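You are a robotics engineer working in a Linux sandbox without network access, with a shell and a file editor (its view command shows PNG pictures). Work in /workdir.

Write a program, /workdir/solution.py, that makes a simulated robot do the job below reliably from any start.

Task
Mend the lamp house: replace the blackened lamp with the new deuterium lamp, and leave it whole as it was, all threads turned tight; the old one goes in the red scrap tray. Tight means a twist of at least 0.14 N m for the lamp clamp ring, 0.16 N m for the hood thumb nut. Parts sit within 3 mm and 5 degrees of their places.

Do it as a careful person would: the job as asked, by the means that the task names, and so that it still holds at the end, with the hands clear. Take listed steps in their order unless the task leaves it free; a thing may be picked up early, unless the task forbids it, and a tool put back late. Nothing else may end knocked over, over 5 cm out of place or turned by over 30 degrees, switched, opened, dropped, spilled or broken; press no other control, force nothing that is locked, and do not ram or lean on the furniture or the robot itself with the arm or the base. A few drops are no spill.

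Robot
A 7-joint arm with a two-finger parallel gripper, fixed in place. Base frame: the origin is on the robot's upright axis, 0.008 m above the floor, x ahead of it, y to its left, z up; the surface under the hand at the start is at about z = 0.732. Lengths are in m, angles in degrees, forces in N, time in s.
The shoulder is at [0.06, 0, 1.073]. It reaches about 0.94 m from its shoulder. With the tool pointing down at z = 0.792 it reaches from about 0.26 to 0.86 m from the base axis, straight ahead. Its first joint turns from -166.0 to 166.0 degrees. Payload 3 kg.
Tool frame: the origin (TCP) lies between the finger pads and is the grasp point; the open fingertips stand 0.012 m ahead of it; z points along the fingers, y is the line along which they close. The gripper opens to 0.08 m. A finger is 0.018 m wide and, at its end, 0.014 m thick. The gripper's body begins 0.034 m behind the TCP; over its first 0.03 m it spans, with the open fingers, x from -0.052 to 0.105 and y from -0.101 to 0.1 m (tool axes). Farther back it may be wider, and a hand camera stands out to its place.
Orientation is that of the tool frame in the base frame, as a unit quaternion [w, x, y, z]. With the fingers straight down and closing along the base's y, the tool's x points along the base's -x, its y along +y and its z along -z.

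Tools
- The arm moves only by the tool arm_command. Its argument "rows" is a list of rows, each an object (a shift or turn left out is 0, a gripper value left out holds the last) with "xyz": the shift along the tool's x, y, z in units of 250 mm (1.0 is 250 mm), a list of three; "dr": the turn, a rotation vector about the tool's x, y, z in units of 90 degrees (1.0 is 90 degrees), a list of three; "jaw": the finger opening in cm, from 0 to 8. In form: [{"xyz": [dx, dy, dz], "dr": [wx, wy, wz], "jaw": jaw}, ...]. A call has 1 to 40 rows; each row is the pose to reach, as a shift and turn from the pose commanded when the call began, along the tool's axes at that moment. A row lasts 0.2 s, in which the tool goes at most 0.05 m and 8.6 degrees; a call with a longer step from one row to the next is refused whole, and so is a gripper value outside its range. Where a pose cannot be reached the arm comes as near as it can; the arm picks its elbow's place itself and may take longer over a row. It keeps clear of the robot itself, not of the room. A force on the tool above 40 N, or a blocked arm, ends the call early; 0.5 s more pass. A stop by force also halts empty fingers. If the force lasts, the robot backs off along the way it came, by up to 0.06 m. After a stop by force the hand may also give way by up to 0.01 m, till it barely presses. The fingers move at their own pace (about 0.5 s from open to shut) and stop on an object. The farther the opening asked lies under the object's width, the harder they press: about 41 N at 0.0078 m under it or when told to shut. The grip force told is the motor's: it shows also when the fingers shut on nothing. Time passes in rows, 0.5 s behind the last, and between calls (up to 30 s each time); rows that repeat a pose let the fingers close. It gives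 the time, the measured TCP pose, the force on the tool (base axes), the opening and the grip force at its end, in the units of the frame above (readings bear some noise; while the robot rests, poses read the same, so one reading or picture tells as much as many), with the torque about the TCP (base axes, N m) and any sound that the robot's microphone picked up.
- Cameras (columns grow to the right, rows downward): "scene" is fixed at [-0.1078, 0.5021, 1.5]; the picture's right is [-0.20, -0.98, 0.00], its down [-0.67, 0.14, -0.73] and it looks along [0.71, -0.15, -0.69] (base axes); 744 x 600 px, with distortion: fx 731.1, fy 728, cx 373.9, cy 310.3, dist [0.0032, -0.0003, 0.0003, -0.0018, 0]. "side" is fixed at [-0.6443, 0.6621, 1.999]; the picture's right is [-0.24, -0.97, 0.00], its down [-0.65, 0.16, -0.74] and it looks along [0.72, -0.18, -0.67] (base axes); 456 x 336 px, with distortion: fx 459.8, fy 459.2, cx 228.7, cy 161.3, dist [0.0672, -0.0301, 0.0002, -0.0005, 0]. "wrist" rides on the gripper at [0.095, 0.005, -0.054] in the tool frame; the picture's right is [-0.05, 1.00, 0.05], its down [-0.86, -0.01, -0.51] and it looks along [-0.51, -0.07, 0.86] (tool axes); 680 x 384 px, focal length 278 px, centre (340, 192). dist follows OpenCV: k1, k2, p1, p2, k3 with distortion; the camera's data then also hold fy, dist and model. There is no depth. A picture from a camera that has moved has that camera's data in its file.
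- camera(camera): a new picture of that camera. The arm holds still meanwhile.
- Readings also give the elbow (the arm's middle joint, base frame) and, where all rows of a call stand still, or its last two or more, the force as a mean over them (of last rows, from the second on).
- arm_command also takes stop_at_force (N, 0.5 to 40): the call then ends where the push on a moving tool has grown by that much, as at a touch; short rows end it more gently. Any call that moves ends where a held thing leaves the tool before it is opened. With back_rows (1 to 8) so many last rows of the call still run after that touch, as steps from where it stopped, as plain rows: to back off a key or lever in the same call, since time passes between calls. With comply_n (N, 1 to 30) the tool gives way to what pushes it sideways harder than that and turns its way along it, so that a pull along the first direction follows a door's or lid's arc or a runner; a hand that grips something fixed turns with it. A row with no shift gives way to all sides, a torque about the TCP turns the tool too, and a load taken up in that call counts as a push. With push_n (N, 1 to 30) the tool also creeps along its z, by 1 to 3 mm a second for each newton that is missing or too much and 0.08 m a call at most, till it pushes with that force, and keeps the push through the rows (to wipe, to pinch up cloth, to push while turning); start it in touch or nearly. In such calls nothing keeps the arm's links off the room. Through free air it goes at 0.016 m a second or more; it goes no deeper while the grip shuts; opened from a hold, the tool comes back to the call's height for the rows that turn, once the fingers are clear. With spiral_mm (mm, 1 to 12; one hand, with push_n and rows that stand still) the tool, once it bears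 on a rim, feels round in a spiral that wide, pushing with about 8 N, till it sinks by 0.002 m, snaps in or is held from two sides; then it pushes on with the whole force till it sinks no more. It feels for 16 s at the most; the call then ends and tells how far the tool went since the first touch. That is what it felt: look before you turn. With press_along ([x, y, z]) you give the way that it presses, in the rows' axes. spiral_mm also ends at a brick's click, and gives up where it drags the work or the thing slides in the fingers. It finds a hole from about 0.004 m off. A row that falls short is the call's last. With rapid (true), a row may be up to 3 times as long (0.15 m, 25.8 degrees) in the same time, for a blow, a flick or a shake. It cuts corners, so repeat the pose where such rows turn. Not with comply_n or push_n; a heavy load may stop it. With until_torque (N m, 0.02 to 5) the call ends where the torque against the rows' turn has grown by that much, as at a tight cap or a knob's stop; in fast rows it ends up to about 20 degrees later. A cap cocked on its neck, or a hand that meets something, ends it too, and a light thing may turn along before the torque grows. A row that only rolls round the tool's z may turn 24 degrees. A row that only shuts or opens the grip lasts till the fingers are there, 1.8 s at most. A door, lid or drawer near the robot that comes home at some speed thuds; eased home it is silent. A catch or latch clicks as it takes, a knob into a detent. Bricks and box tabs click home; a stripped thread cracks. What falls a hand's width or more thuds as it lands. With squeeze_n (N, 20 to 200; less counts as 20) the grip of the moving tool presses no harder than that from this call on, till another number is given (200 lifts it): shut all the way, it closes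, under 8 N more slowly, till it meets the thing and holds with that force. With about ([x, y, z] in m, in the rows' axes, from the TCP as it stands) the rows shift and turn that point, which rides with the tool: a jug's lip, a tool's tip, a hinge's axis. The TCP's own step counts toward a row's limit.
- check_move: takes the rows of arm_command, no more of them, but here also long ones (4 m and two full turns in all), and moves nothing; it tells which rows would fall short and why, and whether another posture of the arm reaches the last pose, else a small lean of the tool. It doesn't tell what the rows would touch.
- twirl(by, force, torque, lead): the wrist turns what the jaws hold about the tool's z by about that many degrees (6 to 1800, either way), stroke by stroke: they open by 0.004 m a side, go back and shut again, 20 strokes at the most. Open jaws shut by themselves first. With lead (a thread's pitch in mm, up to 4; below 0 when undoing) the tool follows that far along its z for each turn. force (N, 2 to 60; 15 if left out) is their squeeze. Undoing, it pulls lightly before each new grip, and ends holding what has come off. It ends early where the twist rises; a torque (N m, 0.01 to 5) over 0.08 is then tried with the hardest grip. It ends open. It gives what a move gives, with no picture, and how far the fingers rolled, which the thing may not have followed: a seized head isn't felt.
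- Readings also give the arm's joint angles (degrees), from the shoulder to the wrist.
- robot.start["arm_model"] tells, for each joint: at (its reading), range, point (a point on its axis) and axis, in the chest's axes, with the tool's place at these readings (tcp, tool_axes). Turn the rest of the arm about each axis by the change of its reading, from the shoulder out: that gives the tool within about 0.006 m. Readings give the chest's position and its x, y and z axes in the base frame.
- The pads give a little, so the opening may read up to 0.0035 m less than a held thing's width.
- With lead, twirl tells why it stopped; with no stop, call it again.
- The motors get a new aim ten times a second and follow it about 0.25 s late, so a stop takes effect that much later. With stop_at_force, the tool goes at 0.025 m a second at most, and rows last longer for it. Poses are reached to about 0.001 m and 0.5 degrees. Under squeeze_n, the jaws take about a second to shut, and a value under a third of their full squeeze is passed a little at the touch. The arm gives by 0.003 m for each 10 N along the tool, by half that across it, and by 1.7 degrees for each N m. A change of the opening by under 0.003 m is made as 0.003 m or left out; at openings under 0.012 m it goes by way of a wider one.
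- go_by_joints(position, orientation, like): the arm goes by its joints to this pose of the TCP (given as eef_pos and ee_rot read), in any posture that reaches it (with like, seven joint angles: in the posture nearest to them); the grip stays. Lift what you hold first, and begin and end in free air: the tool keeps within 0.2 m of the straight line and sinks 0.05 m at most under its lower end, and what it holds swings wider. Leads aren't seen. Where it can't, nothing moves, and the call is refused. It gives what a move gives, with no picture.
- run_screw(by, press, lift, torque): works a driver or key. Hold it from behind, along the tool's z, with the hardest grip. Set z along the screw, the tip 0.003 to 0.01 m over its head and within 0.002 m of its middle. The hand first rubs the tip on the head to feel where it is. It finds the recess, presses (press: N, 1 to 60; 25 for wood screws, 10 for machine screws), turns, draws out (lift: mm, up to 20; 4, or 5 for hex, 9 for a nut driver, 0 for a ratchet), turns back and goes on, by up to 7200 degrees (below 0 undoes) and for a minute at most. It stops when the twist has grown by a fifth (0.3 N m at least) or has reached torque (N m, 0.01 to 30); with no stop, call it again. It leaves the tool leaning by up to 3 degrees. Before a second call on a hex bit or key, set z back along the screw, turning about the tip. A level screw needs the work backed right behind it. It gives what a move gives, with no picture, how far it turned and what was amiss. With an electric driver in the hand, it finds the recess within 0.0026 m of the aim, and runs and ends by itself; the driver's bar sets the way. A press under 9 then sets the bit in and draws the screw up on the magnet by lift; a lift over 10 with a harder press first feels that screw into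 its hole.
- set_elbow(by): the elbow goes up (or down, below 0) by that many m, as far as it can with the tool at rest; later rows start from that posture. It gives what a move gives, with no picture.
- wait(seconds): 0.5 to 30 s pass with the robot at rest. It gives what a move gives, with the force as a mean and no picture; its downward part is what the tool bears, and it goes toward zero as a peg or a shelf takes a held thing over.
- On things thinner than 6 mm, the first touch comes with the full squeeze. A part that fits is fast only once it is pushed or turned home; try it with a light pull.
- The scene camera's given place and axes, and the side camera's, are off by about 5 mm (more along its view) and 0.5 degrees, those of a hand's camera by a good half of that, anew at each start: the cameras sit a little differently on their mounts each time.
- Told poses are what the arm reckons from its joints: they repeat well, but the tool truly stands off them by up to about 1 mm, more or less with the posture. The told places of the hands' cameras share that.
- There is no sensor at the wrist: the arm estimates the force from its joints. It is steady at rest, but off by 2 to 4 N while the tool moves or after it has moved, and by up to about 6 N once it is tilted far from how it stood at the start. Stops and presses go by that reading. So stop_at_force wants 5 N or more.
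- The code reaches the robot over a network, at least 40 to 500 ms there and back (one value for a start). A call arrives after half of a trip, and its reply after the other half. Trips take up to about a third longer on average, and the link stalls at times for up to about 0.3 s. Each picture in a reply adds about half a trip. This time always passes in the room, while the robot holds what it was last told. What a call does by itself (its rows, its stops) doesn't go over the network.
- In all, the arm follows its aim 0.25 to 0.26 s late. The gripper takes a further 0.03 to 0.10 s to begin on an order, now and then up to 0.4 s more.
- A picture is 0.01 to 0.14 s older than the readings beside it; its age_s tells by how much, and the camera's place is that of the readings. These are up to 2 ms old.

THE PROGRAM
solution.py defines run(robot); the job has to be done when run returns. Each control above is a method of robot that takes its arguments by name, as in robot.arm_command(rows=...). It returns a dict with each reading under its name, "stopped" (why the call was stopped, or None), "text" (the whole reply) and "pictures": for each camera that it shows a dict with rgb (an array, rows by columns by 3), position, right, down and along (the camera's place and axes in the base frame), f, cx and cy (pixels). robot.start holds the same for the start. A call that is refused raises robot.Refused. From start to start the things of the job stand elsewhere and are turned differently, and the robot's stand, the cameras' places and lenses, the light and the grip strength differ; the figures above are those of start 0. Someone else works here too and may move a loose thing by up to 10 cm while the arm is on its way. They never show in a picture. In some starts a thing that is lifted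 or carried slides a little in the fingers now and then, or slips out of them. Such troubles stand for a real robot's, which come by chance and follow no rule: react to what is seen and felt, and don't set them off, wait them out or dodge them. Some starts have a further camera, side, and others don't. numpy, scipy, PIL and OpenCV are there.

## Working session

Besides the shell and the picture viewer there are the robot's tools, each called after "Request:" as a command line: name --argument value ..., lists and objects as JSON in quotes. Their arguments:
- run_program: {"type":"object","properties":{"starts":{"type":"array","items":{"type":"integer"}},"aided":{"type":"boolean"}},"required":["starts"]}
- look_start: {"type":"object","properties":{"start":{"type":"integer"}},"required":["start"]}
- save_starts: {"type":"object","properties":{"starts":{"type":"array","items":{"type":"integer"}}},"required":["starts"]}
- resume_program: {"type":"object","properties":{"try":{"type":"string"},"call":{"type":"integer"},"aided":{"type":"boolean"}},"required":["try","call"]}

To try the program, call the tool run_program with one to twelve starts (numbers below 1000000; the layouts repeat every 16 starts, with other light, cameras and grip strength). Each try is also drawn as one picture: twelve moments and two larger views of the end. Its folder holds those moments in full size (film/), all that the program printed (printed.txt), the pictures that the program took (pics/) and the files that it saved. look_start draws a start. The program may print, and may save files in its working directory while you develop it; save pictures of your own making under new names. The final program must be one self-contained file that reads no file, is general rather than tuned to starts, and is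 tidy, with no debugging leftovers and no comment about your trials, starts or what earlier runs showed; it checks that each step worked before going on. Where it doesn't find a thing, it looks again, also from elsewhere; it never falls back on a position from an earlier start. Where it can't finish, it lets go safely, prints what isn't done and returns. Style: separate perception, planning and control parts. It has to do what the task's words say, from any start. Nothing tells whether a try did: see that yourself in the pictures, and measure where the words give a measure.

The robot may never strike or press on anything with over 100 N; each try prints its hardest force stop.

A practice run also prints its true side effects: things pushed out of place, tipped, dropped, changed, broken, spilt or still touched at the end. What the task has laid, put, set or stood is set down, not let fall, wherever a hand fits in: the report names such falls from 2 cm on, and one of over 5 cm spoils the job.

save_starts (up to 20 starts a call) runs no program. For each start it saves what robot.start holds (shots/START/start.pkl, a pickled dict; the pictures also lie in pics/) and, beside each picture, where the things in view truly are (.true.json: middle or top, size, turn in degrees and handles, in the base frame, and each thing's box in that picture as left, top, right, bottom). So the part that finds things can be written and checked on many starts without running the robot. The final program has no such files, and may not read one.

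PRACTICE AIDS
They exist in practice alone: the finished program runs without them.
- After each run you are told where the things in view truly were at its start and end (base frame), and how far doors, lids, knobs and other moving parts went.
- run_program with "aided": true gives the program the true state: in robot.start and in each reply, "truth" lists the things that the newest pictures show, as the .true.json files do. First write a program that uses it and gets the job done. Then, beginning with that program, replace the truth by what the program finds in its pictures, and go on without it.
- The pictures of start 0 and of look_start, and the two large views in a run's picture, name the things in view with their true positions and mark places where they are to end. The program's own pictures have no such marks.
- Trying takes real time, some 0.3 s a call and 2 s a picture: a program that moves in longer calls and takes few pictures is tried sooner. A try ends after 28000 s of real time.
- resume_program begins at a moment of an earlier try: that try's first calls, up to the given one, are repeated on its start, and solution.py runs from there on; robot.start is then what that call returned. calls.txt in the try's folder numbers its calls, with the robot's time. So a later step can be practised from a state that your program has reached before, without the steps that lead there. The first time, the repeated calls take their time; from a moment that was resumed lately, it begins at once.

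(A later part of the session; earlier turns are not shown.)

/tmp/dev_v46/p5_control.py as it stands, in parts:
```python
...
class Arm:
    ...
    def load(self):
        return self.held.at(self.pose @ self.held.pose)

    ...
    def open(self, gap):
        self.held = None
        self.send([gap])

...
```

```bash
cd /workdir && sed -n 612,1170p solution.py
```

```text
def grown(image, pixels):
    return cv2.dilate(image.astype(np.float32), np.ones((2 * pixels + 1, 2 * pixels + 1), np.uint8))


def match(view, thing, others):
    """How well the picture bears out the thing's edges and colour, from 0 to 1."""
    edges = view.edges(thing, others)
    if len(edges.points) < 8:
        return 0.0
    found = view.profiles(edges, np.linspace(-1, 1, 5))[1].max(1)
    score = np.average(found, weights=edges.weights + 1e-9) * min(1, max(edges.share / 0.3, len(found) / ENOUGH_EDGES))
    if thing.shape.colour:
        score *= min(1, view.coloured(thing.shape.colour)[view.cover([thing], 0)].mean() / 0.1)
    return float(score)


def nearest_edges(view, edges, reach):
    """Along each normal: the offset in pixels of the likeliest edge, and its strength."""
    step = 0.5
    offsets = np.arange(-reach, reach + step / 2, step)
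    slope, strength = view.profiles(edges, offsets)
    slope = cv2.GaussianBlur(slope, (5, 1), 0.9)
    peak = np.zeros(slope.shape, bool)
    peak[:, 1:-1] = (slope[:, 1:-1] >= slope[:, :-2]) & (slope[:, 1:-1] > slope[:, 2:])
    merit = peak * strength * np.sqrt(slope) * np.exp(-0.5 * (offsets / (0.6 * reach)) ** 2)
    best = np.clip(merit.argmax(1), 1, len(offsets) - 2)
    rows = np.arange(len(best))
    before, top, after = slope[rows, best - 1], slope[rows, best], slope[rows, best + 1]
    between = np.clip(0.5 * (after - before) / np.maximum(2 * top - before - after, 1e-6), -1, 1)
    return offsets[best] + step * between, (peak * strength)[rows, best]


def fit(views, things, freedoms, others=(), reaches=(5, 4, 3, 2, 2), axes=np.eye(3), scale=0.0, mount=None):
    """Move the things until their edges lie on those in the pictures.

    A freedom gives how far a thing may shift along and turn about `axes` (six
    standard deviations; 0 holds it). `scale` does that for their common size.
    With `mount`, the hand camera's mounting error is fitted too, and returned.
    """
    sigma = np.concatenate([*freedoms, [scale], MOUNT_ERROR if mount is not None else np.zeros(6)])
    total = np.zeros(len(sigma))
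    if mount is not None:
        total[-6:] = mount / MOUNT_ERROR
        views = [view.mount(mount) for view in views]
    degree = np.pi / 180
    for reach in reaches:
        rows, offsets, weights = [], [], []
        for view, (k, thing) in itertools.product(views, enumerate(things)):
            edges = view.edges(thing, [*things, *others])
            if len(edges.points) < 6:
                continue
            offset, strength = nearest_edges(view, edges, reach)
            pull = np.stack([np.sum((view.project(edges.points + 1e-5 * e) - edges.pixels) * edges.normals, 1)
                             for e in np.eye(3)], 1) / 1e-5
            row = np.zeros((len(offset), len(sigma)))
            row[:, 6 * k:6 * k + 3] = pull @ axes
            row[:, 6 * k + 3:6 * k + 6] = np.cross(edges.points - thing.middle, pull) @ axes * degree
            row[:, -7] = np.sum((edges.points - thing.pose.p) * pull, 1)
            row[:, -6:-3] = -pull @ view.pose.R
            row[:, -3:] = -np.cross(edges.points - view.pose.p, pull) @ view.pose.R * degree
            rows.append(row * sigma)
            offsets.append(offset)
            weights.append(strength * edges.weights)
        if not rows:
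            break
        rows, offsets, weights = np.vstack(rows), np.concatenate(offsets), np.concatenate(weights)
        change = np.zeros(len(sigma))
        for tolerance in reach * np.array([1.0, 0.5, 0.3, 0.25]):
            trust = weights / (1 + ((offsets - rows @ change) / tolerance) ** 2)
            change = np.linalg.solve(rows.T @ (rows * trust[:, None]) + np.eye(len(sigma)),
                                     rows.T @ (trust * offsets) - total)
        total += change
        change *= sigma
        for k, thing in enumerate(things):
            shift, spin = axes @ change[6 * k:6 * k + 3], from_rotvec(axes @ change[6 * k + 3:6 * k + 6])
            thing.pose = Pose(thing.middle + shift + spin @ (thing.pose.p - thing.middle), spin @ thing.pose.R)
            thing.scale *= 1 + change[-7]
        if mount is not None:
            mount = total[-6:] * MOUNT_ERROR
            views = [view.mount(mount) for view in views]
    return mount


def best_fit(views, guesses, freedom, others, **options):
    """Fit each guess; the best match, and the thing that has it."""
    fits = []
    for guess in guesses:
        thing = guess.at(guess.pose)
        fit(views, [thing], [freedom], others, **options)
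        fits.append((np.mean([match(view, thing, others) for view in views]), thing))
    return max(fits, key=lambda find: find[0], default=(0.0, None))


def lattice(half, step):
    """Level shifts on a square grid."""
    ticks = np.arange(-int(half / step), int(half / step) + 1) * step
    return np.array([(x, y, 0.0) for x in ticks for y in ticks])


def scan(view, thing, half, reach, hidden=None, others=None):
    """Slide the thing over a level square: its best score there, and the thing at that place."""
    edges = view.edges(thing, others)
    if len(edges.points) < 8:
        return 0.0, thing
    some = np.linspace(0, len(edges.points) - 1, min(len(edges.points), 90)).astype(int)
    normals, weights = edges.normals[some], edges.weights[some]
    bins = np.round(np.arctan2(normals[:, 1], normals[:, 0]) / np.pi * View.BINS).astype(int) % View.BINS
    shifts = lattice(half, max(1.5 * reach * view.pixel_size(thing.middle), half / 16))
    pixels = np.round(view.project(edges.points[some] + shifts[:, None])).astype(int)
    x, y = np.moveaxis(np.clip(pixels, 0, view.size - 1), -1, 0)
    seen = weights * (view.shows(pixels) if hidden is None else view.shows(pixels) & ~hidden[y, x])
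    scores = np.sum(view.responses(reach)[bins, y, x] * seen, 1) / np.maximum(seen.sum(1), 0.6 * weights.sum())
    return scores.max(), thing.at(thing.pose.shifted(shifts[scores.argmax()]))


def search(view, thing, places, cell, hidden=None, count=8):
    """The likeliest postures of the thing in the squares round these places, grouped by where they are."""
    finds = []
    for place, guess in itertools.product(places, thing.postures(np.zeros(3))):
        guess = guess.at(guess.pose.shifted(place))
        reach = int(np.clip(0.1 * thing.radius / view.pixel_size(guess.middle), 1, 3))
        finds.append(scan(view, guess, 0.6 * cell, reach, hidden))
    groups = []
    for _, found in sorted(finds, key=lambda find: -find[0])[:20 * count]:
        group = next((group for group in groups if length(group[0].middle - found.middle) < 0.025), None)
        if group is None:
            groups.append([found])
        elif len(group) < 5:
            group.append(found)
    return groups[:count]


def leaning(views, thing, others):
    """The match and the place of the thing if it leans on something, about where it is."""
    place = at_height(thing.middle, thing.bottom)
    finds = sorted((scan(view, thing.resting(turn("z", yaw) @ turn("y", tilt), place), 0.015, 4)
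                    for view in views for tilt in (30, 60, 120, 150) for yaw in range(0, 360, 20)),
                   key=lambda find: -find[0])
    return best_fit(views, [guess for _, guess in finds[:10]], LOOSE, others, reaches=(12, 9, 7, 5, 4, 3, 2, 2))


def outreach(point):
    return length((point - SHOULDER)[:2])


def busy_places(view, mask, level, height, cell):
    """The middles of the squares of a level surface over which the mask shows something."""
    pixels = np.argwhere(mask)[::2, ::-1]
    if not len(pixels):
        return []
    cells, counts = np.unique(np.round(view.on_plane(pixels, level + height)[:, :2] / cell), axis=0, return_counts=True)
    places = [at_height(middle, level) for middle in cells[counts > 5] * cell]
    return [place for place in places if 0.22 < outreach(place) < 1.0]


def patches(view, mask, thing, level):
    """The patches of the mask that are neither too small nor too large to be the thing."""
    _, labels, stats, middles = cv2.connectedComponentsWithStats(grown(mask, 1).astype(np.uint8))
    sizes = stats[:, 2:4].max(1) * [view.pixel_size(point) for point in view.on_plane(middles, level)]
    across = np.hypot(2 * thing.radius, thing.height)
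    return mask & ((0.25 * across < sizes) & (sizes < 2 * across + 0.05))[labels]


def clutter(view, thing, hidden):
    """How much there is round the thing's outline that nothing explains, from 0 to 1."""
    band = view.cover([thing], 9) & ~view.cover([thing], 3) & ~hidden
    return min(1.0, 2 * np.sum(view.sharp & band) / (band.sum() + 1))


def size_doubt(thing):
    """How far the thing's size may be off. That of the parts is known from the house."""
    return 0.0 if thing.name in PARTS else 0.03


def facing(view, thing, others):
    """The thing, turned about its axis as its marks show. A small change is met halfway."""
    if not (marks := MARKS.get(thing.shape)):
        return thing

    def best(yaws):
        guesses = [Thing(thing.name, marks, thing.pose @ Pose(R=turn("z", yaw)), thing.scale) for yaw in yaws]
        return best_fit([view], guesses, TURNING, others, axes=thing.pose.R)

    near, far = best([0]), best(spread(-marks.period / 2, marks.period / 2, 12))
    score, found = far if far[0] > near[0] + 0.03 else near
    shown = Pose(thing.pose.p, found.pose.R) if score > 0.5 else thing.pose
    return thing.at(part_way(thing.pose, shown, 0.5 if turn_between(thing.pose, shown) < 5 else 1))


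def right_way_round(views, thing, others):
    """The thing, turned end over end if it can stand so and the pictures bear that out better."""
    if not any(R is UPSIDE_DOWN for R in thing.shape.rests):
        return thing
    turns = [Pose(R=turn("z", yaw)) for yaw in range(0, thing.shape.period or 1, 15)]
    same, turned = (best_fit(views, [thing.at(pose @ about) for about in turns], SLIDING, others)
                    for pose in (thing.pose, thing.pose @ Pose(thing.height * UP, UPSIDE_DOWN)))
    return turned[1] if turned[0] > same[0] + 0.03 else thing


def is_other_lamp(view, thing):
    """Whether a lamp's glass shows blackened where it should be clear, or the other way round."""
    if thing.shape not in (OLD_LAMP, NEW_LAMP):
        return False
    shown = ~view.cover([view.hand])
    masks = view.cover([Thing("bulb", BULB, thing.pose)], 0), view.cover([thing], 8) & ~view.cover([thing])
    if min(np.sum(mask & shown) for mask in masks) < 10:
        return False
    glass, beside = (np.median(view.smooth[mask & shown], axis=0) + 1 for mask in masks)
    browner = (glass[0] - glass[2]) / glass.mean() - (beside[0] - beside[2]) / beside.mean() > 0.25
    return (glass.mean() / beside.mean() < (1.2 if browner else 0.65)) != (thing.shape is OLD_LAMP)


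class Sight:
    """What is known of the room, kept up to date from pictures."""

    def __init__(self, robot, arm):
        self.robot, self.arm = robot, arm
        self.mounts = {"wrist": np.zeros(6), "scene": np.zeros(6)}
        self.tool_from_camera = View(robot.start["pictures"]["wrist"]).told.inverse() @ arm.pose
        self.level = TABLE_ABOUT
        self.table = np.zeros((0, 3))
        self.things = {}
        self.lost = {}
        self.grip = None

    def picture(self, camera="wrist"):
        view = View(self.robot.camera(camera=camera)["pictures"][camera]).mount(self.mounts[camera])
        if camera == "wrist":
            view.hand = fingers_at(view.told @ self.tool_from_camera, self.arm.gap)
        else:
            view.hand = hand_at(self.arm.pose, self.arm.gap)
        return view

    # What is where

    def note(self, thing):
        self.lost.pop(thing.name, None)
        self.things[thing.name] = thing

    def lose(self, thing):
        self.things.pop(thing.name, None)
        self.lost[thing.name] = thing

    def update(self, thing, found):
        if found:
            self.note(found)
        else:
            self.lose(thing)

    def others(self, thing):
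        """Everything that may hide this thing."""
        carried = [self.arm.load] if self.arm.held else []
        return [other for other in [*self.things.values(), *carried] if other.name != thing.name]

    def seated(self, name):
        """The part as it sits in the house."""
        base = self.things["base"]
        return Thing(name, PARTS[name].shape, base.pose @ Pose(np.multiply(PARTS[name].seat, base.scale)), base.scale)

    def in_house(self, thing):
        """Whether this is a part at its seat, or somewhere on its thread."""
        if thing.name not in PARTS:
            return False
        off, rise = thing.pose.p - self.seated(thing.name).pose.p, 0.01 if PARTS[thing.name].thread else 0.003
        return length(off[:2]) < 0.003 and off[2] < rise and thing.pose.tilt < 6

    def is_square(self, part):
        """Whether the part's marks, if it has any, are in line with the house."""
        marks = MARKS.get(part.shape)
        return not marks or abs(wrap(part.pose.yaw - self.things["base"].pose.yaw, marks.period)) < 5

    def in_tray(self, thing):
        return np.all(np.abs(self.things["tray"].nominal(thing.middle)) < TRAY.bounds[1] + (-0.008, -0.008, 0.012))

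    def is_hidden(self, view, thing):
        """Whether too little of the thing would show in this picture to judge by."""
        return len(view.edges(thing, self.others(thing)).points) < ENOUGH_EDGES

    def is_aside(self, thing):
        """Whether the thing is on the table, well away from the house."""
        return thing.bottom < self.level + 0.002 and self.things["base"].distance(thing.cloud).min() > 0.08

    # The house and the room

    def find_house(self, view):
        """Note the closed house and its leaflet where this picture shows them; whether it shows the house."""
        house = Thing("base", CLOSED_HOUSE, Pose())
        places = busy_places(view, ~view.dark & (grown(view.dark, 25) > 0), self.level, house.height / 2, 0.12)
        guesses = itertools.chain(*search(view, house, places, 0.12, count=4))
        score, house = best_fit([view], guesses, LEVEL, (), reaches=(7, 6, 5, 4, 3, 2), scale=0.03)
        if score < 0.7:
            return False
        facing = house.pose.R[:, 1] @ (house.pose.p - SHOULDER) > 0
        self.level = house.pose.p[2]
        self.note(house if facing else house.at(house.pose @ Pose(R=turn("z", 180))))
        self.find_leaflet(view)
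        return True

    def find_leaflet(self, view):
        """Look for the leaflet that stands behind the house."""
        house = [thing for thing in self.things.values() if thing.name != "leaflet"]
        behind = self.things["base"].pose @ Pose((0, 0.18, 0))
        guesses = [Thing("leaflet", LEAFLET, behind @ Pose(R=turn("z", yaw) @ turn("x", -LEAFLET_LEAN)), size)
                   for yaw in range(-45, 46, 5) for size in np.arange(0.8, 1.11, 0.05)]
        hidden = view.cover([*house, view.hand])
        finds = sorted((scan(view, guess, 0.15, 4, hidden) for guess in guesses), key=lambda find: -find[0])
        score, leaflet = best_fit([view], [thing for _, thing in finds[:8]], SLIDING, house,
                                  reaches=(10, 8, 6, 4, 3, 2), scale=0.05)
        if score > SEEN:
            self.note(leaflet)

    def sight_house(self, view):
        """The match and the place of the closed house in this picture, given roughly where it is."""
        house = self.things["base"]
        guesses = [scan(view, house.at(house.pose @ Pose(rise * UP, turn("z", yaw))), 0.08, 5)[1]
                   for rise in (-0.008, 0.008) for yaw in (-2, 2)]
        return best_fit([view], guesses, LEVEL, (), reaches=(10, 8, 6, 4, 3, 2))

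    def measure_house(self, views):
        """Fit the closed house and the hand camera's mounting to views from all round; whether all bear that out.

        The first guess is what the views agree on when each is taken by itself.
        """
        singles = [self.sight_house(view) for view in views]
        rows = [score ** 4 * np.hstack([np.eye(3), -view.pose.R]) for view, (score, _) in zip(views, singles)]
        places = [score ** 4 * house.pose.p for score, house in singles]
        place, shift = np.split(np.linalg.lstsq(np.vstack([*rows, 0.05 * np.eye(6)[3:]]),
                                                np.hstack([*places, np.zeros(3)]), rcond=None)[0], 2)
        house = max(singles, key=lambda find: find[0])[1]
        house.pose = Pose(place, house.pose.R)
        mount = fit(views, [house], [(0.01, 0.01, 0.02, 0, 0, 10)], reaches=(12, 10, 8, 6, 4, 3, 2, 2), scale=0.02,
                    mount=self.mounts["wrist"] + np.append(shift, np.zeros(3)))
        if min(match(view, house, ()) for view in views) < SEEN:
            return False
        self.mounts["wrist"], self.level = mount, house.pose.p[2]
        self.note(house)
        return True

    def measure_parts(self, views, level, hood_top):
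        """Fit the outer parts and the camera's mounting, given the heights of the table and the hood."""
        mount = self.mounts["wrist"] + np.append(views[0].pose.R.T @ UP * (level - self.level), np.zeros(3))
        for thing in self.things.values():
            thing.pose = thing.pose.shifted((level - self.level) * UP)
        self.level = self.table[:, 2] = level
        self.note(Thing("base", BASE, self.things["base"].pose, (hood_top - level) / HOOD_TOP))
        outside = [self.things["base"], *map(self.seated, ("hood", "left nut", "right nut"))]
        self.mounts["wrist"] = fit(views, outside, [SLIDING, SLIDING, LEVEL, LEVEL], reaches=(8, 6, 5, 4, 3, 2, 2),
                                   mount=mount)
        base, hood, left, right = outside
        base.pose = Pose(at_height((left.pose.p + right.pose.p) / 2, level),
                         turn("z", heading(right.pose.p - left.pose.p)))
        for part in [hood, left, right, *map(self.seated, ("heat shield", "clamp ring", "old lamp"))]:
            self.note(part)

    def align_scene(self, view):
        """Correct the fixed camera's place by the house."""
        house = self.things["base"]
        score, shown = best_fit([view], [scan(view, house, 0.08, 3)[1]], SLIDING, ())
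        if score > 0.7:
            self.mounts["scene"][:3] += view.pose.R.T @ (house.pose.p - shown.pose.p)
            view.mount(self.mounts["scene"])

    def take_stock(self, overview, views):
        """Note what the fixed camera shows round the house, and how far the table goes."""
        self.align_scene(overview)
        self.find_leaflet(overview)
        house = self.things["base"]
        for name, shape in (("tray", TRAY), ("holder", HOLDER), ("new lamp", NEW_LAMP)):
            thing = Thing(name, shape, house.pose, house.scale)
            if finds := self.finds(overview, thing):
                self.note(finds[0][1])
            elif name != "holder":
                self.lose(thing)
        self.map_table([overview, *views])

    def map_table(self, views):
        """Keep the points round the house at which some picture shows the table."""
        points = self.things["base"].pose.p + lattice(0.6, 0.02)
        bare = np.zeros(len(points), bool)
        for view in views:
            pixels = np.round(view.project(points)).astype(int)
            shown = view.shows(pixels)
            bare[shown] |= (view.dark | view.cover(self.things.values(), 8))[pixels[shown, 1], pixels[shown, 0]]
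        self.table = points[bare]

    # Loose things

    def finds(self, view, thing, near=None, on=None):
        """Where this picture may show the thing, on the table or `on` another: scores and things, the best first."""
        others = self.others(thing)
        level = on.pose.p[2] + SURFACES[on.name] * on.scale if on else self.level
        hidden = view.cover([view.hand, *(other for other in others if other is not on)])
        if on:
            hidden |= view.lines([on])
        clue = (view.coloured(thing.shape.colour) if thing.shape.colour else view.sharp) & (grown(hidden, 3) == 0)
        cell = max(0.04, 1.2 * thing.radius)
        places = busy_places(view, patches(view, clue, thing, level), level, thing.height / 3, cell)
        places = [place for place in places
                  if (near is None or length((place - near)[:2]) < cell + 0.02)
                  and (on.distance([place])[0] < cell if on else self.on_table(view, place))]
        finds = []
        for group in search(view, thing, places, cell, hidden, count=5):
            score, found = best_fit([view], group, SLIDING, others, reaches=(4, 3, 2, 2), scale=size_doubt(thing))
            if not on or on.distance([at_height(found.middle, level)])[0] < 0.007:
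                finds.append((score * (1 - clutter(view, found, hidden)), found))
        return sorted((find for find in finds if find[0] > 0.45), key=lambda find: -find[0])

    @staticmethod
    def on_table(view, place):
        """Whether the picture shows the dark table top round this place."""
        pixels = np.clip(np.round(view.project(place + lattice(0.06, 0.02))).astype(int), 0, view.size - 1)
        return view.dark[pixels[:, 1], pixels[:, 0]].mean() > 0.1

    def track(self, view, thing):
        """The loose thing, if this picture shows it at or near its known place."""
        others = self.others(thing)
        guesses = [thing, scan(view, thing, 0.02, 2, others=others)[1]]
        score, found = best_fit([view], guesses, SLIDING, others, reaches=(6, 5, 4, 3, 2, 2), scale=size_doubt(thing))
        if score < SEEN or clutter(view, found, view.cover([view.hand, *others])) > 0.5:
            return None
        return right_way_round([view], found, others)

    def refresh(self, view):
        """Note where the loose things in plain view are, should they have been moved."""
        for thing in list(self.things.values()):
            if thing.name in ("base", "leaflet") or self.in_house(thing) or view.pixel_size(thing.middle) > 0.0012:
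                continue
            others = self.others(thing)
            if view.edges(thing, others).share > 0.7 and match(view, thing, others) < SEEN:
                if found := self.track(view, thing):
                    self.note(found)
                elif (finds := self.finds(view, thing)) and finds[0][0] > 0.65:
                    self.note(finds[0][1])

    def check(self, view, name):
        """Note where the picture shows this thing; if it doesn't, the thing is lost."""
        thing = self.things[name]
        if name == "base" or self.in_house(thing):
            if not self.follow_house(view):
                raise Moved("the lamp house is not seen in its place")
            if name == "base":
                return
            score, found = self.on_seat([view], name)
            found = self.things[name] if score > 0.45 else None
        else:
            found = self.track(view, thing)
        self.update(thing, found and facing(view, found, self.others(found)))

    def on_seat(self, views, name):
        """The match and the place of a part that is in the house, or anywhere on its thread."""
        part, rises = self.seated(name), (0, 0.003, 0.006) if PARTS[name].thread else (0,)
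        guesses = [part.at(part.pose.shifted(rise * UP)) for rise in rises]
        return best_fit(views, guesses, ON_AXIS, self.others(part))

    def follow_house(self, view, afar=False):
        """Keep the house and all that sits in it where the picture shows it; whether it does.

        Small changes are taken over in part only, and not at all from a view from aside.
        """
        hood = self.things.get("hood")
        body = hood if hood and self.in_house(hood) else self.things["base"]
        house = [thing for thing in self.things.values() if thing.name == "base" or self.in_house(thing)]
        loose = [thing for thing in self.others(body) if thing not in house]
        guesses = [body.at(body.pose @ Pose(R=turn("z", yaw))) for yaw in (range(-40, 41, 8) if afar else (0,))]
        guesses = [body, *(scan(view, guess, 0.13 if afar else 0.02, 4 if afar else 2,
                                others=None if afar else self.others(body))[1] for guess in guesses)]
        fits = []
        for guess in guesses:
            motion = guess.pose @ body.pose.inverse()
            moved = [thing.at(motion @ thing.pose) for thing in house]
            fits.append(best_fit([view], [guess], SLIDING, loose + moved, reaches=(8, 6) * afar + (5, 4, 3, 2, 2)))
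        score, found = max(fits, key=lambda find: find[0])
        if score < (0.7 if afar else 0.5):
            return False
        change = np.abs(found.cloud - body.cloud).max()
        if change < 0.004 and length((view.hand.pose.p - body.pose.p)[:2]) > 0.12:
            return True
        if change < 0.002 or match(view, body, self.others(body)) > score - 0.15:
            trust = min(3 * (score - 0.7), 3 * (view.edges(body, self.others(body)).share - 0.25))
            found.pose = part_way(body.pose, found.pose, np.clip(trust, 0, 0.7))
        motion = found.pose @ body.pose.inverse()
        for thing in house:
            self.note(thing.at(motion @ thing.pose))
        return True

    def guesses(self, view, thing):
        """Where to look closer for a lost thing: in its seat, on the table, and on what stands there."""
        if thing.name in PARTS and length((thing.middle - self.seated(thing.name).middle)[:2]) < 0.03:
            score, found = self.on_seat([view], thing.name)
            if score > SEEN:
                yield found
        for on in [None, *(other for other in self.others(thing) if other.name in SURFACES)]:
            yield from [found for _, found in self.finds(view, thing, on=on)[:2]]

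    def identify(self, views, guess):
        """The thing as these close views show it near the guessed place, or None."""
        others = self.others(guess)
        guesses = [guess, *(found for view in views for _, found in self.finds(view, guess, near=guess.middle)[:3])]
        score, found = best_fit(views, guesses, SLIDING, others, scale=size_doubt(guess))
        if score < 0.7:
            score, found = best_fit(views, guesses, LOOSE, others, reaches=(9, 7, 5, 4, 3, 2, 2))
        if score < 0.7 and (aslant := leaning(views, found, others))[0] > max(0.7, score + 0.1):
            score, found = aslant
        if score < (0.7 if guess.shape is NUT else SEEN):
            return None
        found = right_way_round(views, found, others)
        alone = any(self.in_house(other) for other in others if other.shape in (OLD_LAMP, NEW_LAMP))
        return found if alone or not all(is_other_lamp(view, found) for view in views) else None

    # The part in the hand

    def learn_grip(self, view):
        """Keep how the held part is turned and how it looks before it is lifted."""
        tool, held = view.hand.pose, self.arm.held
        part = facing(view, held.at(tool @ held.pose), self.others(held))
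        score, shown = best_fit([view], [part], ALONG_FINGERS, self.others(held), axes=tool.R)
        self.grip = score, tool.inverse() @ shown.pose
        self.arm.held = held.at(tool.inverse() @ part.pose)

    def follow_grip(self, view):
        """If the held part has slid in the fingers, note how it lies now; whether it has."""
        tool, held, (clear, before) = view.hand.pose, self.arm.held, self.grip
        others = self.others(held)
        still = match(view, held.at(tool @ before), others)
        if still > 0.75 * clear:
            return False

        def best(slides, freedom):
            guesses = [held.at(tool @ Pose((x, 0, z), turn("y", angle)) @ before) for x, z, angle in slides]
            return best_fit([view], guesses, freedom, others, axes=tool.R, reaches=(7, 5, 3, 2, 2))

        straight = best([(0, z, 0) for z in np.arange(-0.003, 0.022, 0.003)], ALONG_FINGERS)
        askew = best(itertools.product((-0.004, 0, 0.004), (0, 0.004), (-10, 0, 10)), BETWEEN_FINGERS)
        score, found = askew if askew[0] > straight[0] + 0.2 and straight[0] < 0.75 * clear else straight
        if score < max(SEEN, still + 0.15):
            return False
        self.grip = score, tool.inverse() @ found.pose
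        self.arm.held = held.at(self.grip[1] @ before.inverse() @ held.pose)
        return True


# =============================================================================
# Planning
# =============================================================================

DOWN = np.diag([-1.0, 1.0, -1.0])
SPINS = (-90, 195)
BEARINGS, BEFORE_MAST, BEHIND_MAST = (-40, 110), 85, 160
READY, FOLDED = (-27, 138), (-83, 149)
UPPER_ARM, UPPER_ARM_CRANK, FOREARM, FOREARM_CRANK = 0.3266, 14.6, 0.3928, 12.1
WRIST_OFFSET, TOOL_LENGTH, FINGERTIP = 0.088, 0.207, 0.012
KNUCKLE = Shape([Cylinder(0.065, -0.06, 0.06)], grain=0.05)
MARGINS = {"base": 0.0025, "leaflet": 0.015, "holder": 0.005, "tray": 0.003, "old lamp": 0.0015, "new lamp": 0.0015}
NARROW_MARGINS = {"leaflet": 0.005}
FREE = 0.015
STROKE_PLAY = 0.009

Leeway = namedtuple("Leeway", "height spins")
```

```bash
cd /workdir && ls runs/046_start8001/pics | head -5; head -5 runs/046_start8001/calls.txt; grep -n "camera" runs/046_start8001/calls.txt | cut -c1-110
```

```text
000_scene.json
000_scene.png
000_side.json
000_side.png
000_wrist.json
1 0.2 s camera
2 7.7 s arm_command
3 8.0 s camera
4 10.6 s arm_command
5 11.0 s camera
1:1 0.2 s camera
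3:3 8.0 s camera
5:5 11.0 s camera
7:7 13.7 s camera
9:9 16.5 s camera
12:12 20.6 s camera
25:25 61.8 s camera
28:28 66.1 s camera
31:31 73.2 s camera
57:57 146.4 s camera
59:59 149.6 s camera
61:61 153.2 s camera
68:68 168.3 s camera
94:94 241.5 s camera
96:96 244.3 s camera
98:98 247.8 s camera
105:105 261.3 s camera
110:110 268.9 s camera
112:112 277.8 s camera
114:114 282.1 s camera
121:121 297.0 s camera
126:126 305.1 s camera
128:128 312.4 s camera
130:130 317.0 s camera
137:137 333.5 s camera
247:247 531.2 s camera
249:249 537.0 s camera
251:251 541.8 s camera
258:258 556.4 s camera
263:263 566.2 s camera
265:265 570.4 s camera
267:267 574.8 s camera
274:274 590.2 s camera
276:276 595.1 s camera
278:278 597.7 s camera
283:283 607.0 s camera
285:285 610.0 s camera
287:287 614.1 s camera
295:295 630.2 s camera
297:297 635.1 s camera
302:302 643.9 s camera
304:304 646.6 s camera
306:306 652.8 s camera
413:413 877.7 s camera
415:415 881.3 s camera
420:420 889.9 s camera
422:422 892.8 s camera
424:424 897.3 s camera
432:432 918.4 s camera
434:434 922.3 s camera
439:439 930.0 s camera
441:441 932.8 s camera
443:443 937.0 s camera
452:452 961.2 s camera
454:454 965.3 s camera
459:459 974.3 s camera
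461:461 977.1 s camera
464:464 984.3 s camera
495:495 1100.4 s camera
497:497 1104.5 s camera
502:502 1112.8 s camera
504:504 1115.6 s camera
506:506 1121.6 s camera
532:532 1230.1 s camera
534:534 1233.5 s camera
536:536 1236.9 s camera
538:538 1238.8 s camera
```

```bash
cd /workdir && ls runs/046_start8001/pics | grep png | tr '\n' ' '; sed -n 281,312p runs/046_start8001/calls.txt | cut -c1-160; ls dev; cat dev/build.py
```

```text
000_scene.png 000_side.png 000_wrist.png 001_scene.png 004_wrist.png 006_wrist.png 009_wrist.png 011_wrist.png 015_wrist.png 034_wrist.png 037_wrist.png 041_wrist.png 076_wrist.png 079_wrist.png 081_wrist.png 090_wrist.png 121_wrist.png 124_wrist.png 126_wrist.png 134_wrist.png 139_wrist.png 142_wrist.png 144_wrist.png 152_wrist.png 157_wrist.png 160_wrist.png 162_wrist.png 170_wrist.png 288_wrist.png 290_wrist.png 293_wrist.png 300_wrist.png 305_wrist.png 308_wrist.png 310_wrist.png 317_wrist.png 319_wrist.png 321_wrist.png 327_wrist.png 329_wrist.png 331_wrist.png 339_wrist.png 342_wrist.png 347_wrist.png 349_wrist.png 351_wrist.png 464_wrist.png 466_wrist.png 471_wrist.png 473_wrist.png 475_wrist.png 484_wrist.png 486_wrist.png 491_wrist.png 493_wrist.png 495_wrist.png 504_wrist.png 507_wrist.png 512_wrist.png 514_wrist.png 517_wrist.png 550_wrist.png 552_wrist.png 557_wrist.png 559_wrist.png 561_wrist.png 589_wrist.png 591_wrist.png 593_wrist.png 595_wrist.png 281 604.9 s arm_command
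282 606.7 s arm_command
283 607.0 s camera
284 609.7 s arm_command
285 610.0 s camera
286 613.8 s arm_command
287 614.1 s camera
288 615.6 s arm_command
289 619.4 s arm_command
290 622.5 s arm_command
291 623.8 s arm_command
292 627.5 s arm_command
293 628.7 s arm_command
294 629.9 s arm_command
295 630.2 s camera
296 634.7 s arm_command
297 635.1 s camera
298 637.4 s arm_command
299 638.9 s arm_command
300 642.1 s arm_command
301 643.6 s arm_command
302 643.9 s camera
303 646.3 s arm_command
304 646.6 s camera
305 652.5 s arm_command
306 652.8 s camera
307 654.9 s arm_command
308 662.3 s arm_command
309 665.3 s arm_command
310 667.3 s arm_command
311 668.5 s arm_command
312 671.5 s arm_command
build.py
debug.py
dims.py
e1.py
e10.py
e11.py
e2.py
e3.py
e4.py
e5.py
e6.py
e7.py
e8.py
e9.py
ed.py
fh.py
flip_test.py
flip_test2.py
h1.py
h2.py
h3.py
h4.py
hand.py
held.py
id_test.py
lg.sh
lib.py
mont.py
p0_head.py
p1_shapes.py
p2_percept.py
p3_search.py
p4_plan.py
p5_control.py
p6_job.py
plan_test.py
roll_test.py
scan.py
summ.py
tools.py
tw.py
tw2.py
xlib.py
ylib.py
# build.py final | build.py dev [last=N] [state=runs/X/stateN.pkl] [hook=file]
import sys,glob,base64,pickle
o=dict(a.split('=') for a in sys.argv[2:])
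s=''.join(open(f).read() for f in sorted(glob.glob('/workdir/dev/p[0-9]_*.py')))
if sys.argv[1]=='dev':
    st=open(o['state'],'rb').read() if 'state' in o else None
    if st: print('resume at call',pickle.loads(st)['n'])
    s+=open('/workdir/dev/debug.py').read()+f"LAST = {o.get('last')}\nSTATE = {st and base64.b64encode(st)!r}\n"
    if 'hook' in o: s+=open(o['hook']).read()
open('/workdir/solution.py','w').write(s); compile(s,'solution.py','exec'); print(s.count('\n'),'lines')
```

```bash
cd /workdir && python3 - <<'E'
from PIL import Image
ims=[Image.open(f'runs/046_start8001/pics/{n}_wrist.png').convert('RGB') for n in (321,327,329,331,339,464)]
W=Image.new('RGB',(1360,384*3))
for i,im in enumerate(ims): W.paste(im,((i%2)*680,(i//2)*384))
W.save('/tmp/m8001.png')
E
cat dev/debug.py
```

```text
# ---------------------------------------------------------------- development only
import pickle, time, base64, traceback
def _f(v, n=1): return '[' + ' '.join(f'{a:.{n}f}' for a in v) + ']'
_L = {'n': 0, 'clock': 0, 'job': None}
_logf = open('log.txt', 'w')
def _log(*a): print(f"[{_L['n']} t={_L['clock']:.0f}]", *a, file=_logf, flush=True)
def _d(t):
    if isinstance(t, Thing): return f"{t.name}@{_f(t.pose.p * 1e3)} yaw={t.pose.yaw:.1f} tilt={t.pose.tilt:.1f}"
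    if isinstance(t, Pose): return f"{_f(t.p * 1e3)} spin={spin_of(t):.0f} tilt={tilt_of(t):.0f}"
    if isinstance(t, (list, tuple)): return '(' + ', '.join(_d(x) for x in t[:4]) + ')'
    if isinstance(t, float): return f"{t:.4f}"
    return '' if isinstance(t, View) or callable(t) else str(t)
def _trace(cls, *names):
    for n in names:
        def w(self, *a, _o=getattr(cls, n), _n=n, **k):
            t = time.process_time()
            try: r = _o(self, *a, **k)
            except Mishap as m:
                _log(' ', _n, *map(_d, a), 'MISHAP', m); raise
            _log(' ', _n, *map(_d, a), '->', _d(r), f'cpu={time.process_time() - t:.1f}') if not (_n == 'follow_grip' and not r or _n == 'follow_house' and r) else 0; return r
        setattr(cls, n, w)
_read = Arm.read
def _read2(self, r):
    _read(self, r); _L['clock'] = r['clock']; _L['reply'] = r; _L['n'] += 1
Arm.read = _read2
_send = Arm.send
def _send2(self, steps, **o):
    a0 = self.aim
    try: _send(self, steps, **o)
    except Mishap as m:
        if not isinstance(m, Slip): _log('   TEXT', _L['reply']['text'].replace('\n', ' | '), 'FROM', _d(a0), 'STEPS', *map(_d, steps))
        raise
    finally:
        r = _L['reply']
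        _log('    .', len(steps), {k: v for k, v in o.items() if k != 'rapid'} or '', _d(self.pose), 'e=' + _f((self.pose.p - self.aim.p) * 1e3), 'F=' + _f(r['wrist_force']), f"Mz={self.twist} gap={self.gap * 1e3:.1f} g={r['grip_force']}", (self.stopped or '')[:70], _f(r['joint angles'], 0) if abs(tilt_of(self.pose)) > 5 else '')
Arm.send = _send2
_re = Arm.raise_elbow
def _re2(self):
    n, j = _L['n'], self.joints; _re(self)
    if n != _L['n']: _log('    ELBOW', _f(j, 0), '->', _f(self.joints, 0), 'e=' + _f((self.pose.p - self.aim.p) * 1e3))
Arm.raise_elbow = _re2
_pic = Sight.picture
def _pic2(self, camera='wrist'):
    rb = self.robot
    class _R:
        def camera(_, **k):
            _L['cam'] = rb.camera(**k); return _L['cam']
    self.robot = _R()
    try: v = _pic(self, camera)
    finally: self.robot = rb
    _L['n'] += 1; T = _L['cam'].get('truth') or []
    if isinstance(T, dict): T = T.get('things') or [t for x in T.values() if isinstance(x, (list, dict)) for t in (x['things'] if isinstance(x, dict) else x)]
    _CTX.append(dict(n=_L['n'], camera=camera, pose=(self.arm.pose.p, self.arm.pose.R), hand=(v.hand.pose.p, v.hand.pose.R), gap=self.arm.gap, held=self.arm.held and _pack(self.arm.held), things=[_pack(t) for t in self.things.values()], lost=[_pack(t) for t in self.lost.values()], mounts={k: m.copy() for k, m in self.mounts.items()}, level=self.level, truth=T, table=self.table if len(_CTX) % 10 == 9 else None))
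    pickle.dump(_CTX, open('ctx.pkl', 'wb'))
    mine = [*self.things.values(), *([self.arm.load] if self.arm.held else [])]; out = []
    for t in T:
        key = _NAMES.get(t.get('name')); c = [m for m in mine if key and m.name.endswith(key)]
        if c and 'centre' in t and key != 'hood':
            m = min(c, key=lambda m: length(m.middle - t['centre'])); e = (np.array(t['centre']) - m.middle) * 1e3
            if length(e) > 2.5 or abs(t.get('tilt', 0) - m.pose.tilt) > 2.5 or (self.arm.held and m.name == self.arm.held.name): out.append(f"{m.name}:true-est={_f(e, 0)} tilt {t.get('tilt')}/{m.pose.tilt:.0f}" + (f" dyaw {wrap(t.get('yaw', 0) - m.pose.yaw, MARKS[m.shape].period):.0f}" if m.shape in MARKS else ''))
    _log('    PIC', len(_CTX) - 1, camera, *out); return v
_CTX = []
_NAMES = {'hood thumb nut': 'nut', 'lamp hood': 'hood', 'new deuterium lamp': 'new lamp', 'blackened lamp': 'old lamp', 'lamp clamp ring': 'ring', 'heat shield': 'shield', 'lamp heat shield': 'shield'}
Sight.picture = _pic2
_bf = best_fit
def best_fit(views, guesses, freedom, others, **o):
    guesses = list(guesses); r = _bf(views, guesses, freedom, others, **o); who = traceback.extract_stack(limit=2)[0].name
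    if r[1] is not None and who != 'finds' and r[1].shape not in MARKS.values(): _log('     fit', who, f'{r[0]:.2f}', r[1].name, 'd=' + _f((r[1].pose.p - guesses[0].pose.p) * 1e3), _f(to_rotvec(r[1].pose.R @ guesses[0].pose.R.T)))
    return r
_trace(Job, 'take_hold', 'park', 'set_in', 'feel', 'look_for', 'inspect', 'approach', 'pick')
_trace(Arm, 'land', 'take_posture'); _trace(Strokes, 'undo', 'tighten', 'catches', 'proves_tight'); _trace(Planner, 'grasp', 'parking', 'leeway')
_trace(Sight, 'finds', 'follow_grip', 'follow_house', 'measure_house', 'measure_parts', 'lose', 'find_house', 'is_square')
SHAPES = {k: v for k, v in list(globals().items()) if isinstance(v, Shape)}
def _pack(t): return (t.name, [k for k, v in SHAPES.items() if v is t.shape][0], t.pose.p.tolist(), t.pose.R.tolist(), float(t.scale))
def _unpack(t): return Thing(t[0], SHAPES[t[1]], Pose(t[2], t[3]), t[4])
_steps = Job.steps
def _steps2(self):
    S = self.sight; first = 0
    if STATE:
        d = pickle.loads(base64.b64decode(STATE)); first = d['i']; _L['n'] = d['n']
        S.mounts = {k: np.array(v) for k, v in d['mounts'].items()}; S.level = d['level']; S.table = np.array(d['table']); self.arm.aim = Pose(*d['aim'])
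        for t in d['things']: S.note(_unpack(t))
    else: _L['n'] = 0
    seen = set()
    def wrap_step(i, text, fn):
        def g():
            _log('STEP', i, text)
            if i not in seen:
                seen.add(i); print(f"{i}@{_L['n']}/{_L['clock']:.0f}s", end=' ')
                pickle.dump(dict(i=i, n=_L['n'], mounts={k: v.tolist() for k, v in S.mounts.items()}, level=float(S.level), table=np.round(S.table, 5).tolist(), aim=(self.arm.aim.p.tolist(), self.arm.aim.R.tolist()), things=[_pack(t) for t in S.things.values()]), open(f'state{i}.pkl', 'wb'))
                if i == 1: _log('mount', _f(S.mounts['wrist'][:3] * 1e3), _f(S.mounts['wrist'][3:], 2), S.level, S.things['base'].scale, *map(_d, S.things.values()))
                HOOK(self, i)
            try: fn()
            except Exception as e:
                if not isinstance(e, Mishap): print(traceback.format_exc()[-700:]); _log(traceback.format_exc())
                raise
        return text, g
    return [wrap_step(i, *s) for i, s in enumerate(_steps(self), -1)][first + 1 if STATE else 0:LAST and LAST + 1]
Job.steps = _steps2
def HOOK(job, i): pass
```

View /tmp/m8001.png

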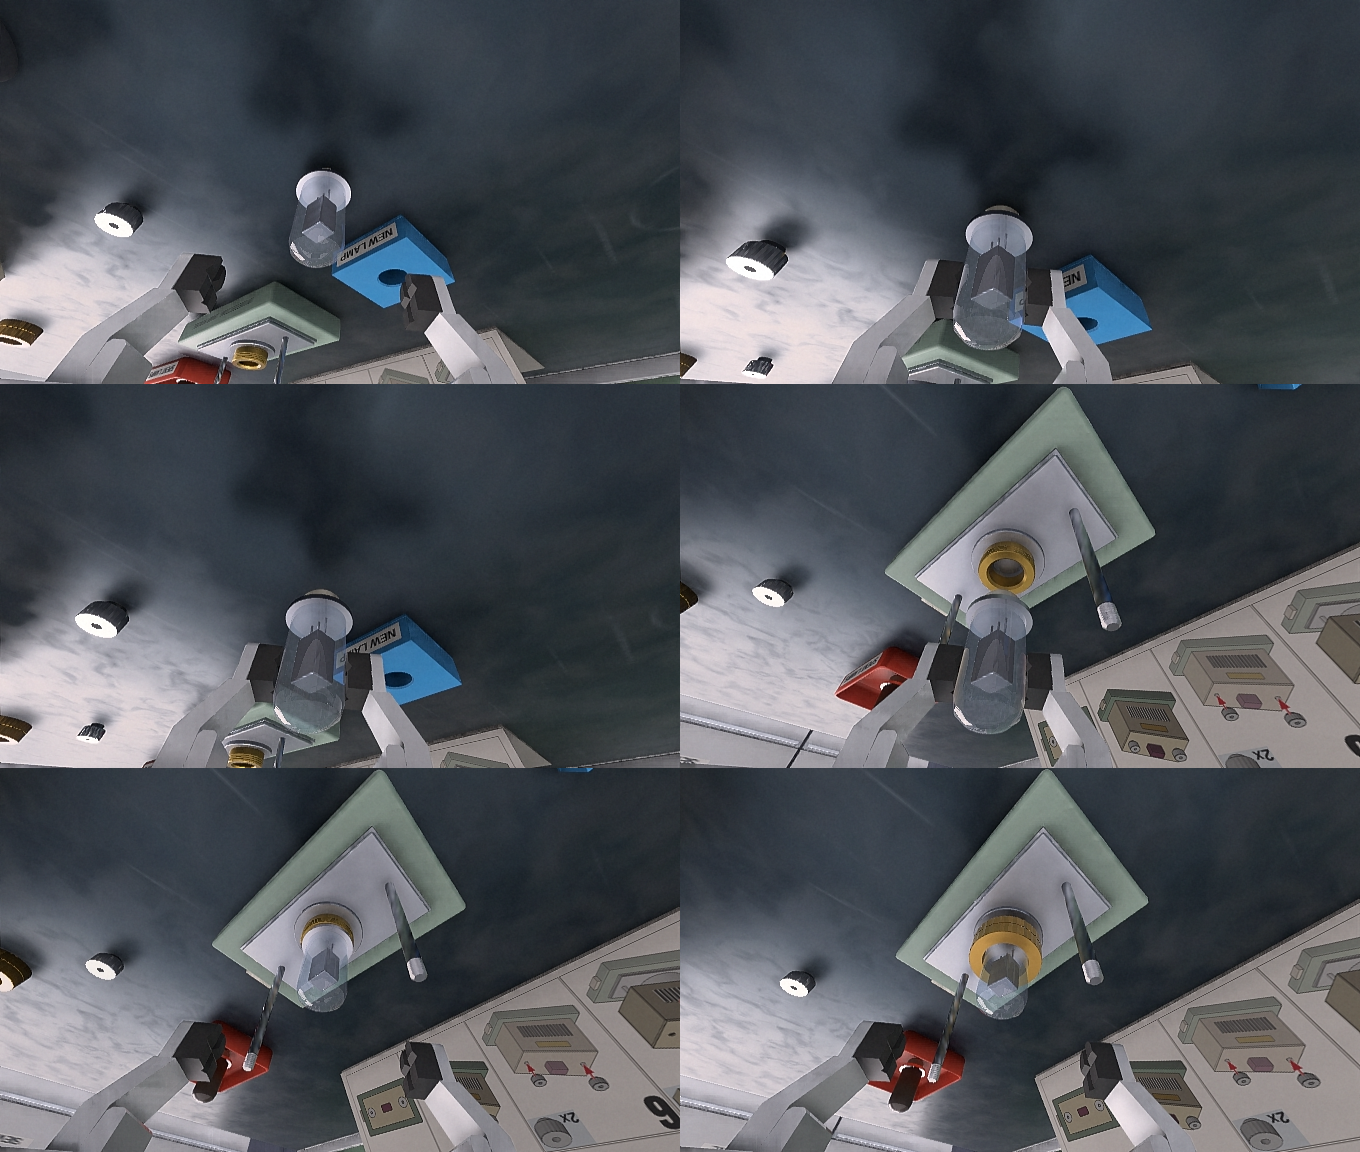

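```bash
cd /workdir && python3 - <<'E'
from PIL import Image
ims=[Image.open(f'runs/046_start8001/pics/{n}_wrist.png').convert('RGB').crop((255,110,395,270)).resize((560,640),Image.LANCZOS) for n in (339,464)]
W=Image.new('RGB',(1120,640))
for i,im in enumerate(ims): W.paste(im,(i*560,0))
W.save('/tmp/m8001b.png')
E
# lamp's turn against the base's in earlier aided logs: after setting in vs. at the end
python3 - <<'E'
import pickle,glob,numpy as np
def wrap(a,p=180): return (a+p/2)%p-p/2
for f in sorted(glob.glob('/workdir/runs/04[0-5]_*/ctx.pkl')+glob.glob('/workdir/runs/03[3-8]_*/ctx.pkl')):
    try: C=pickle.load(open(f,'rb'))
    except Exception as e: continue
    base=None; seq=[]
    for c in C:
        T={t['name']:t for t in c['truth'] if 'yaw' in t}
        if 'lamp house base' in T: base=T['lamp house base']
        if base and 'new deuterium lamp' in T:
            l=T['new deuterium lamp']
            if np.linalg.norm(np.array(l['centre'])-base['centre'])<0.013: seq.append(round(wrap(l['yaw']-base['yaw'])))
    if seq: print(f.split('/')[3],seq[0],seq[-1],end=' | ')
E
```

```text
033_start131 -2 -2 | 033_start137 -1 -1 | 033_start143 -1 0 | 033_start200 0 1 | 033_start202 0 0 | 033_start205 0 0 | 033_start208 3 3 | 033_start209 -1 0 | 033_start210 1 1 | 033_start323 0 0 | 033_start387 0 0 | 033_start403 -1 0 | 034_start210 1 1 | 035_start210 1 1 | 040_start7017 -2 -2 | 041_start620 1 0 | 041_start621 0 0 | 041_start622 -1 -1 | 041_start623 0 0 | 042_start621 0 1 | 043_start621 0 0 | 044_start652 0 0 | 044_start653 0 -11 | 044_start654 2 2 | 044_start655 0 1 | 044_start656 1 1 | 044_start657 -1 -1 | 044_start658 2 2 | 044_start659 -1 -1 | 044_start660 -1 -1 | 044_start661 -1 -1 | 044_start662 -1 0 | 044_start663 1 1 | 045_start664 1 1 | 045_start665 -1 0 |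 045_start666 1 0 | 045_start667 -1 0 | 045_start668 -1 -1 | 045_start669 0 -1 | 045_start670 0 0 | 045_start671 -1 -1 | 045_start674 1 1 | 045_start675 -1 -1 | 045_start678 -1 0 | 045_start679 1 1 | 
```

View /tmp/m8001b.png

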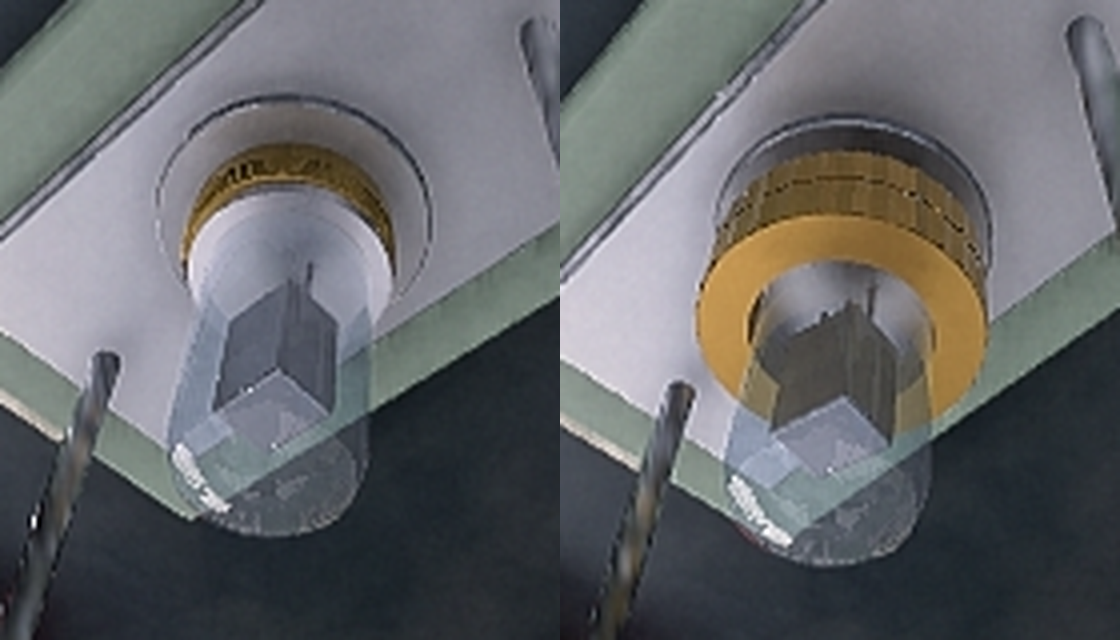

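```bash
cd /workdir && ls runs/046_start8000/film | tr '\n' ' '; python3 - <<'E'
import glob,json,re,numpy as np
from PIL import Image,ImageDraw
house={8000:(.562,.397),8001:(.574,.522),8002:(.607,.44),8003:(.103,.62),8004:(.392,.61),8005:(.628,.095),8006:(.605,.336),8007:(.494,.566),8008:(.429,.58),8009:(.386,.556),8010:(.523,.505),8011:(.354,.66)}
zz={8000:.798,8001:.807,8002:.801,8003:.795,8004:.8,8005:.813,8006:.805,8007:.809,8008:.81,8009:.818,8010:.8,8011:.801}
S=220
W=Image.new('RGB',(S*6,S*6))
for k,s in enumerate(house):
    d=f'runs/046_start{s}'
    calls=[l.split() for l in open(d+'/calls.txt')]
    cams=[int(c[0]) for c in calls if c[3]=='camera']
    pics=sorted((p for p in glob.glob(d+'/pics/*.png') if '/000_' not in p),key=lambda p:int(re.findall(r'(\d+)_\w+\.png',p)[0]))
    assert len(pics)==len(cams),(s,len(pics),len(cams))
    gaps=np.diff(cams); big=sorted(np.argsort(-gaps)[:2]); i=big[1]+1   # first picture after the ring is screwed on
    def crop(p,half):
        j=json.load(open(p[:-4]+'.json')); v=np.array([*house[s],zz[s]])-j['position']
        x=j['cx']+j['f']*(v@j['right'])/(v@j['along']); y=j['cy']+j['f']*(v@j['down'])/(v@j['along'])
        return Image.open(p).convert('RGB').crop((x-half,y-half,x+half,y+half)).resize((S,S),Image.LANCZOS)
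    for m,(p,h) in enumerate(((pics[i],80),(pics[i+5],100),(pics[-1],100))):
        im=crop(p,h); ImageDraw.Draw(im).text((3,3),f'{s} '+('ring','shield','end')[m],fill=(255,255,0))
        W.paste(im,(((k%2)*3+m)*S,(k//2)*S))
W.save('/tmp/inner.png')
W=Image.new('RGB',(372*4,300*3))
for k,s in enumerate(house):
    f=sorted(glob.glob(f'runs/046_start{s}/film/*'))
    im=Image.open(f'runs/046_start{s}/film.png').convert('RGB').crop((70,600,570,1000)).resize((372,300),Image.LANCZOS)
    ImageDraw.Draw(im).text((3,3),str(s),fill=(255,0,0)); W.paste(im,((k%4)*372,(k//4)*300))
W.save('/tmp/ends.png')
E
```

```text
00_0s.png 01_33s.png 02_85s.png 03_135s.png 04_194s.png 05_311s.png 06_430s.png 07_659s.png 08_771s.png 09_908s.png 10_1126s.png 11_1304s.png 
```

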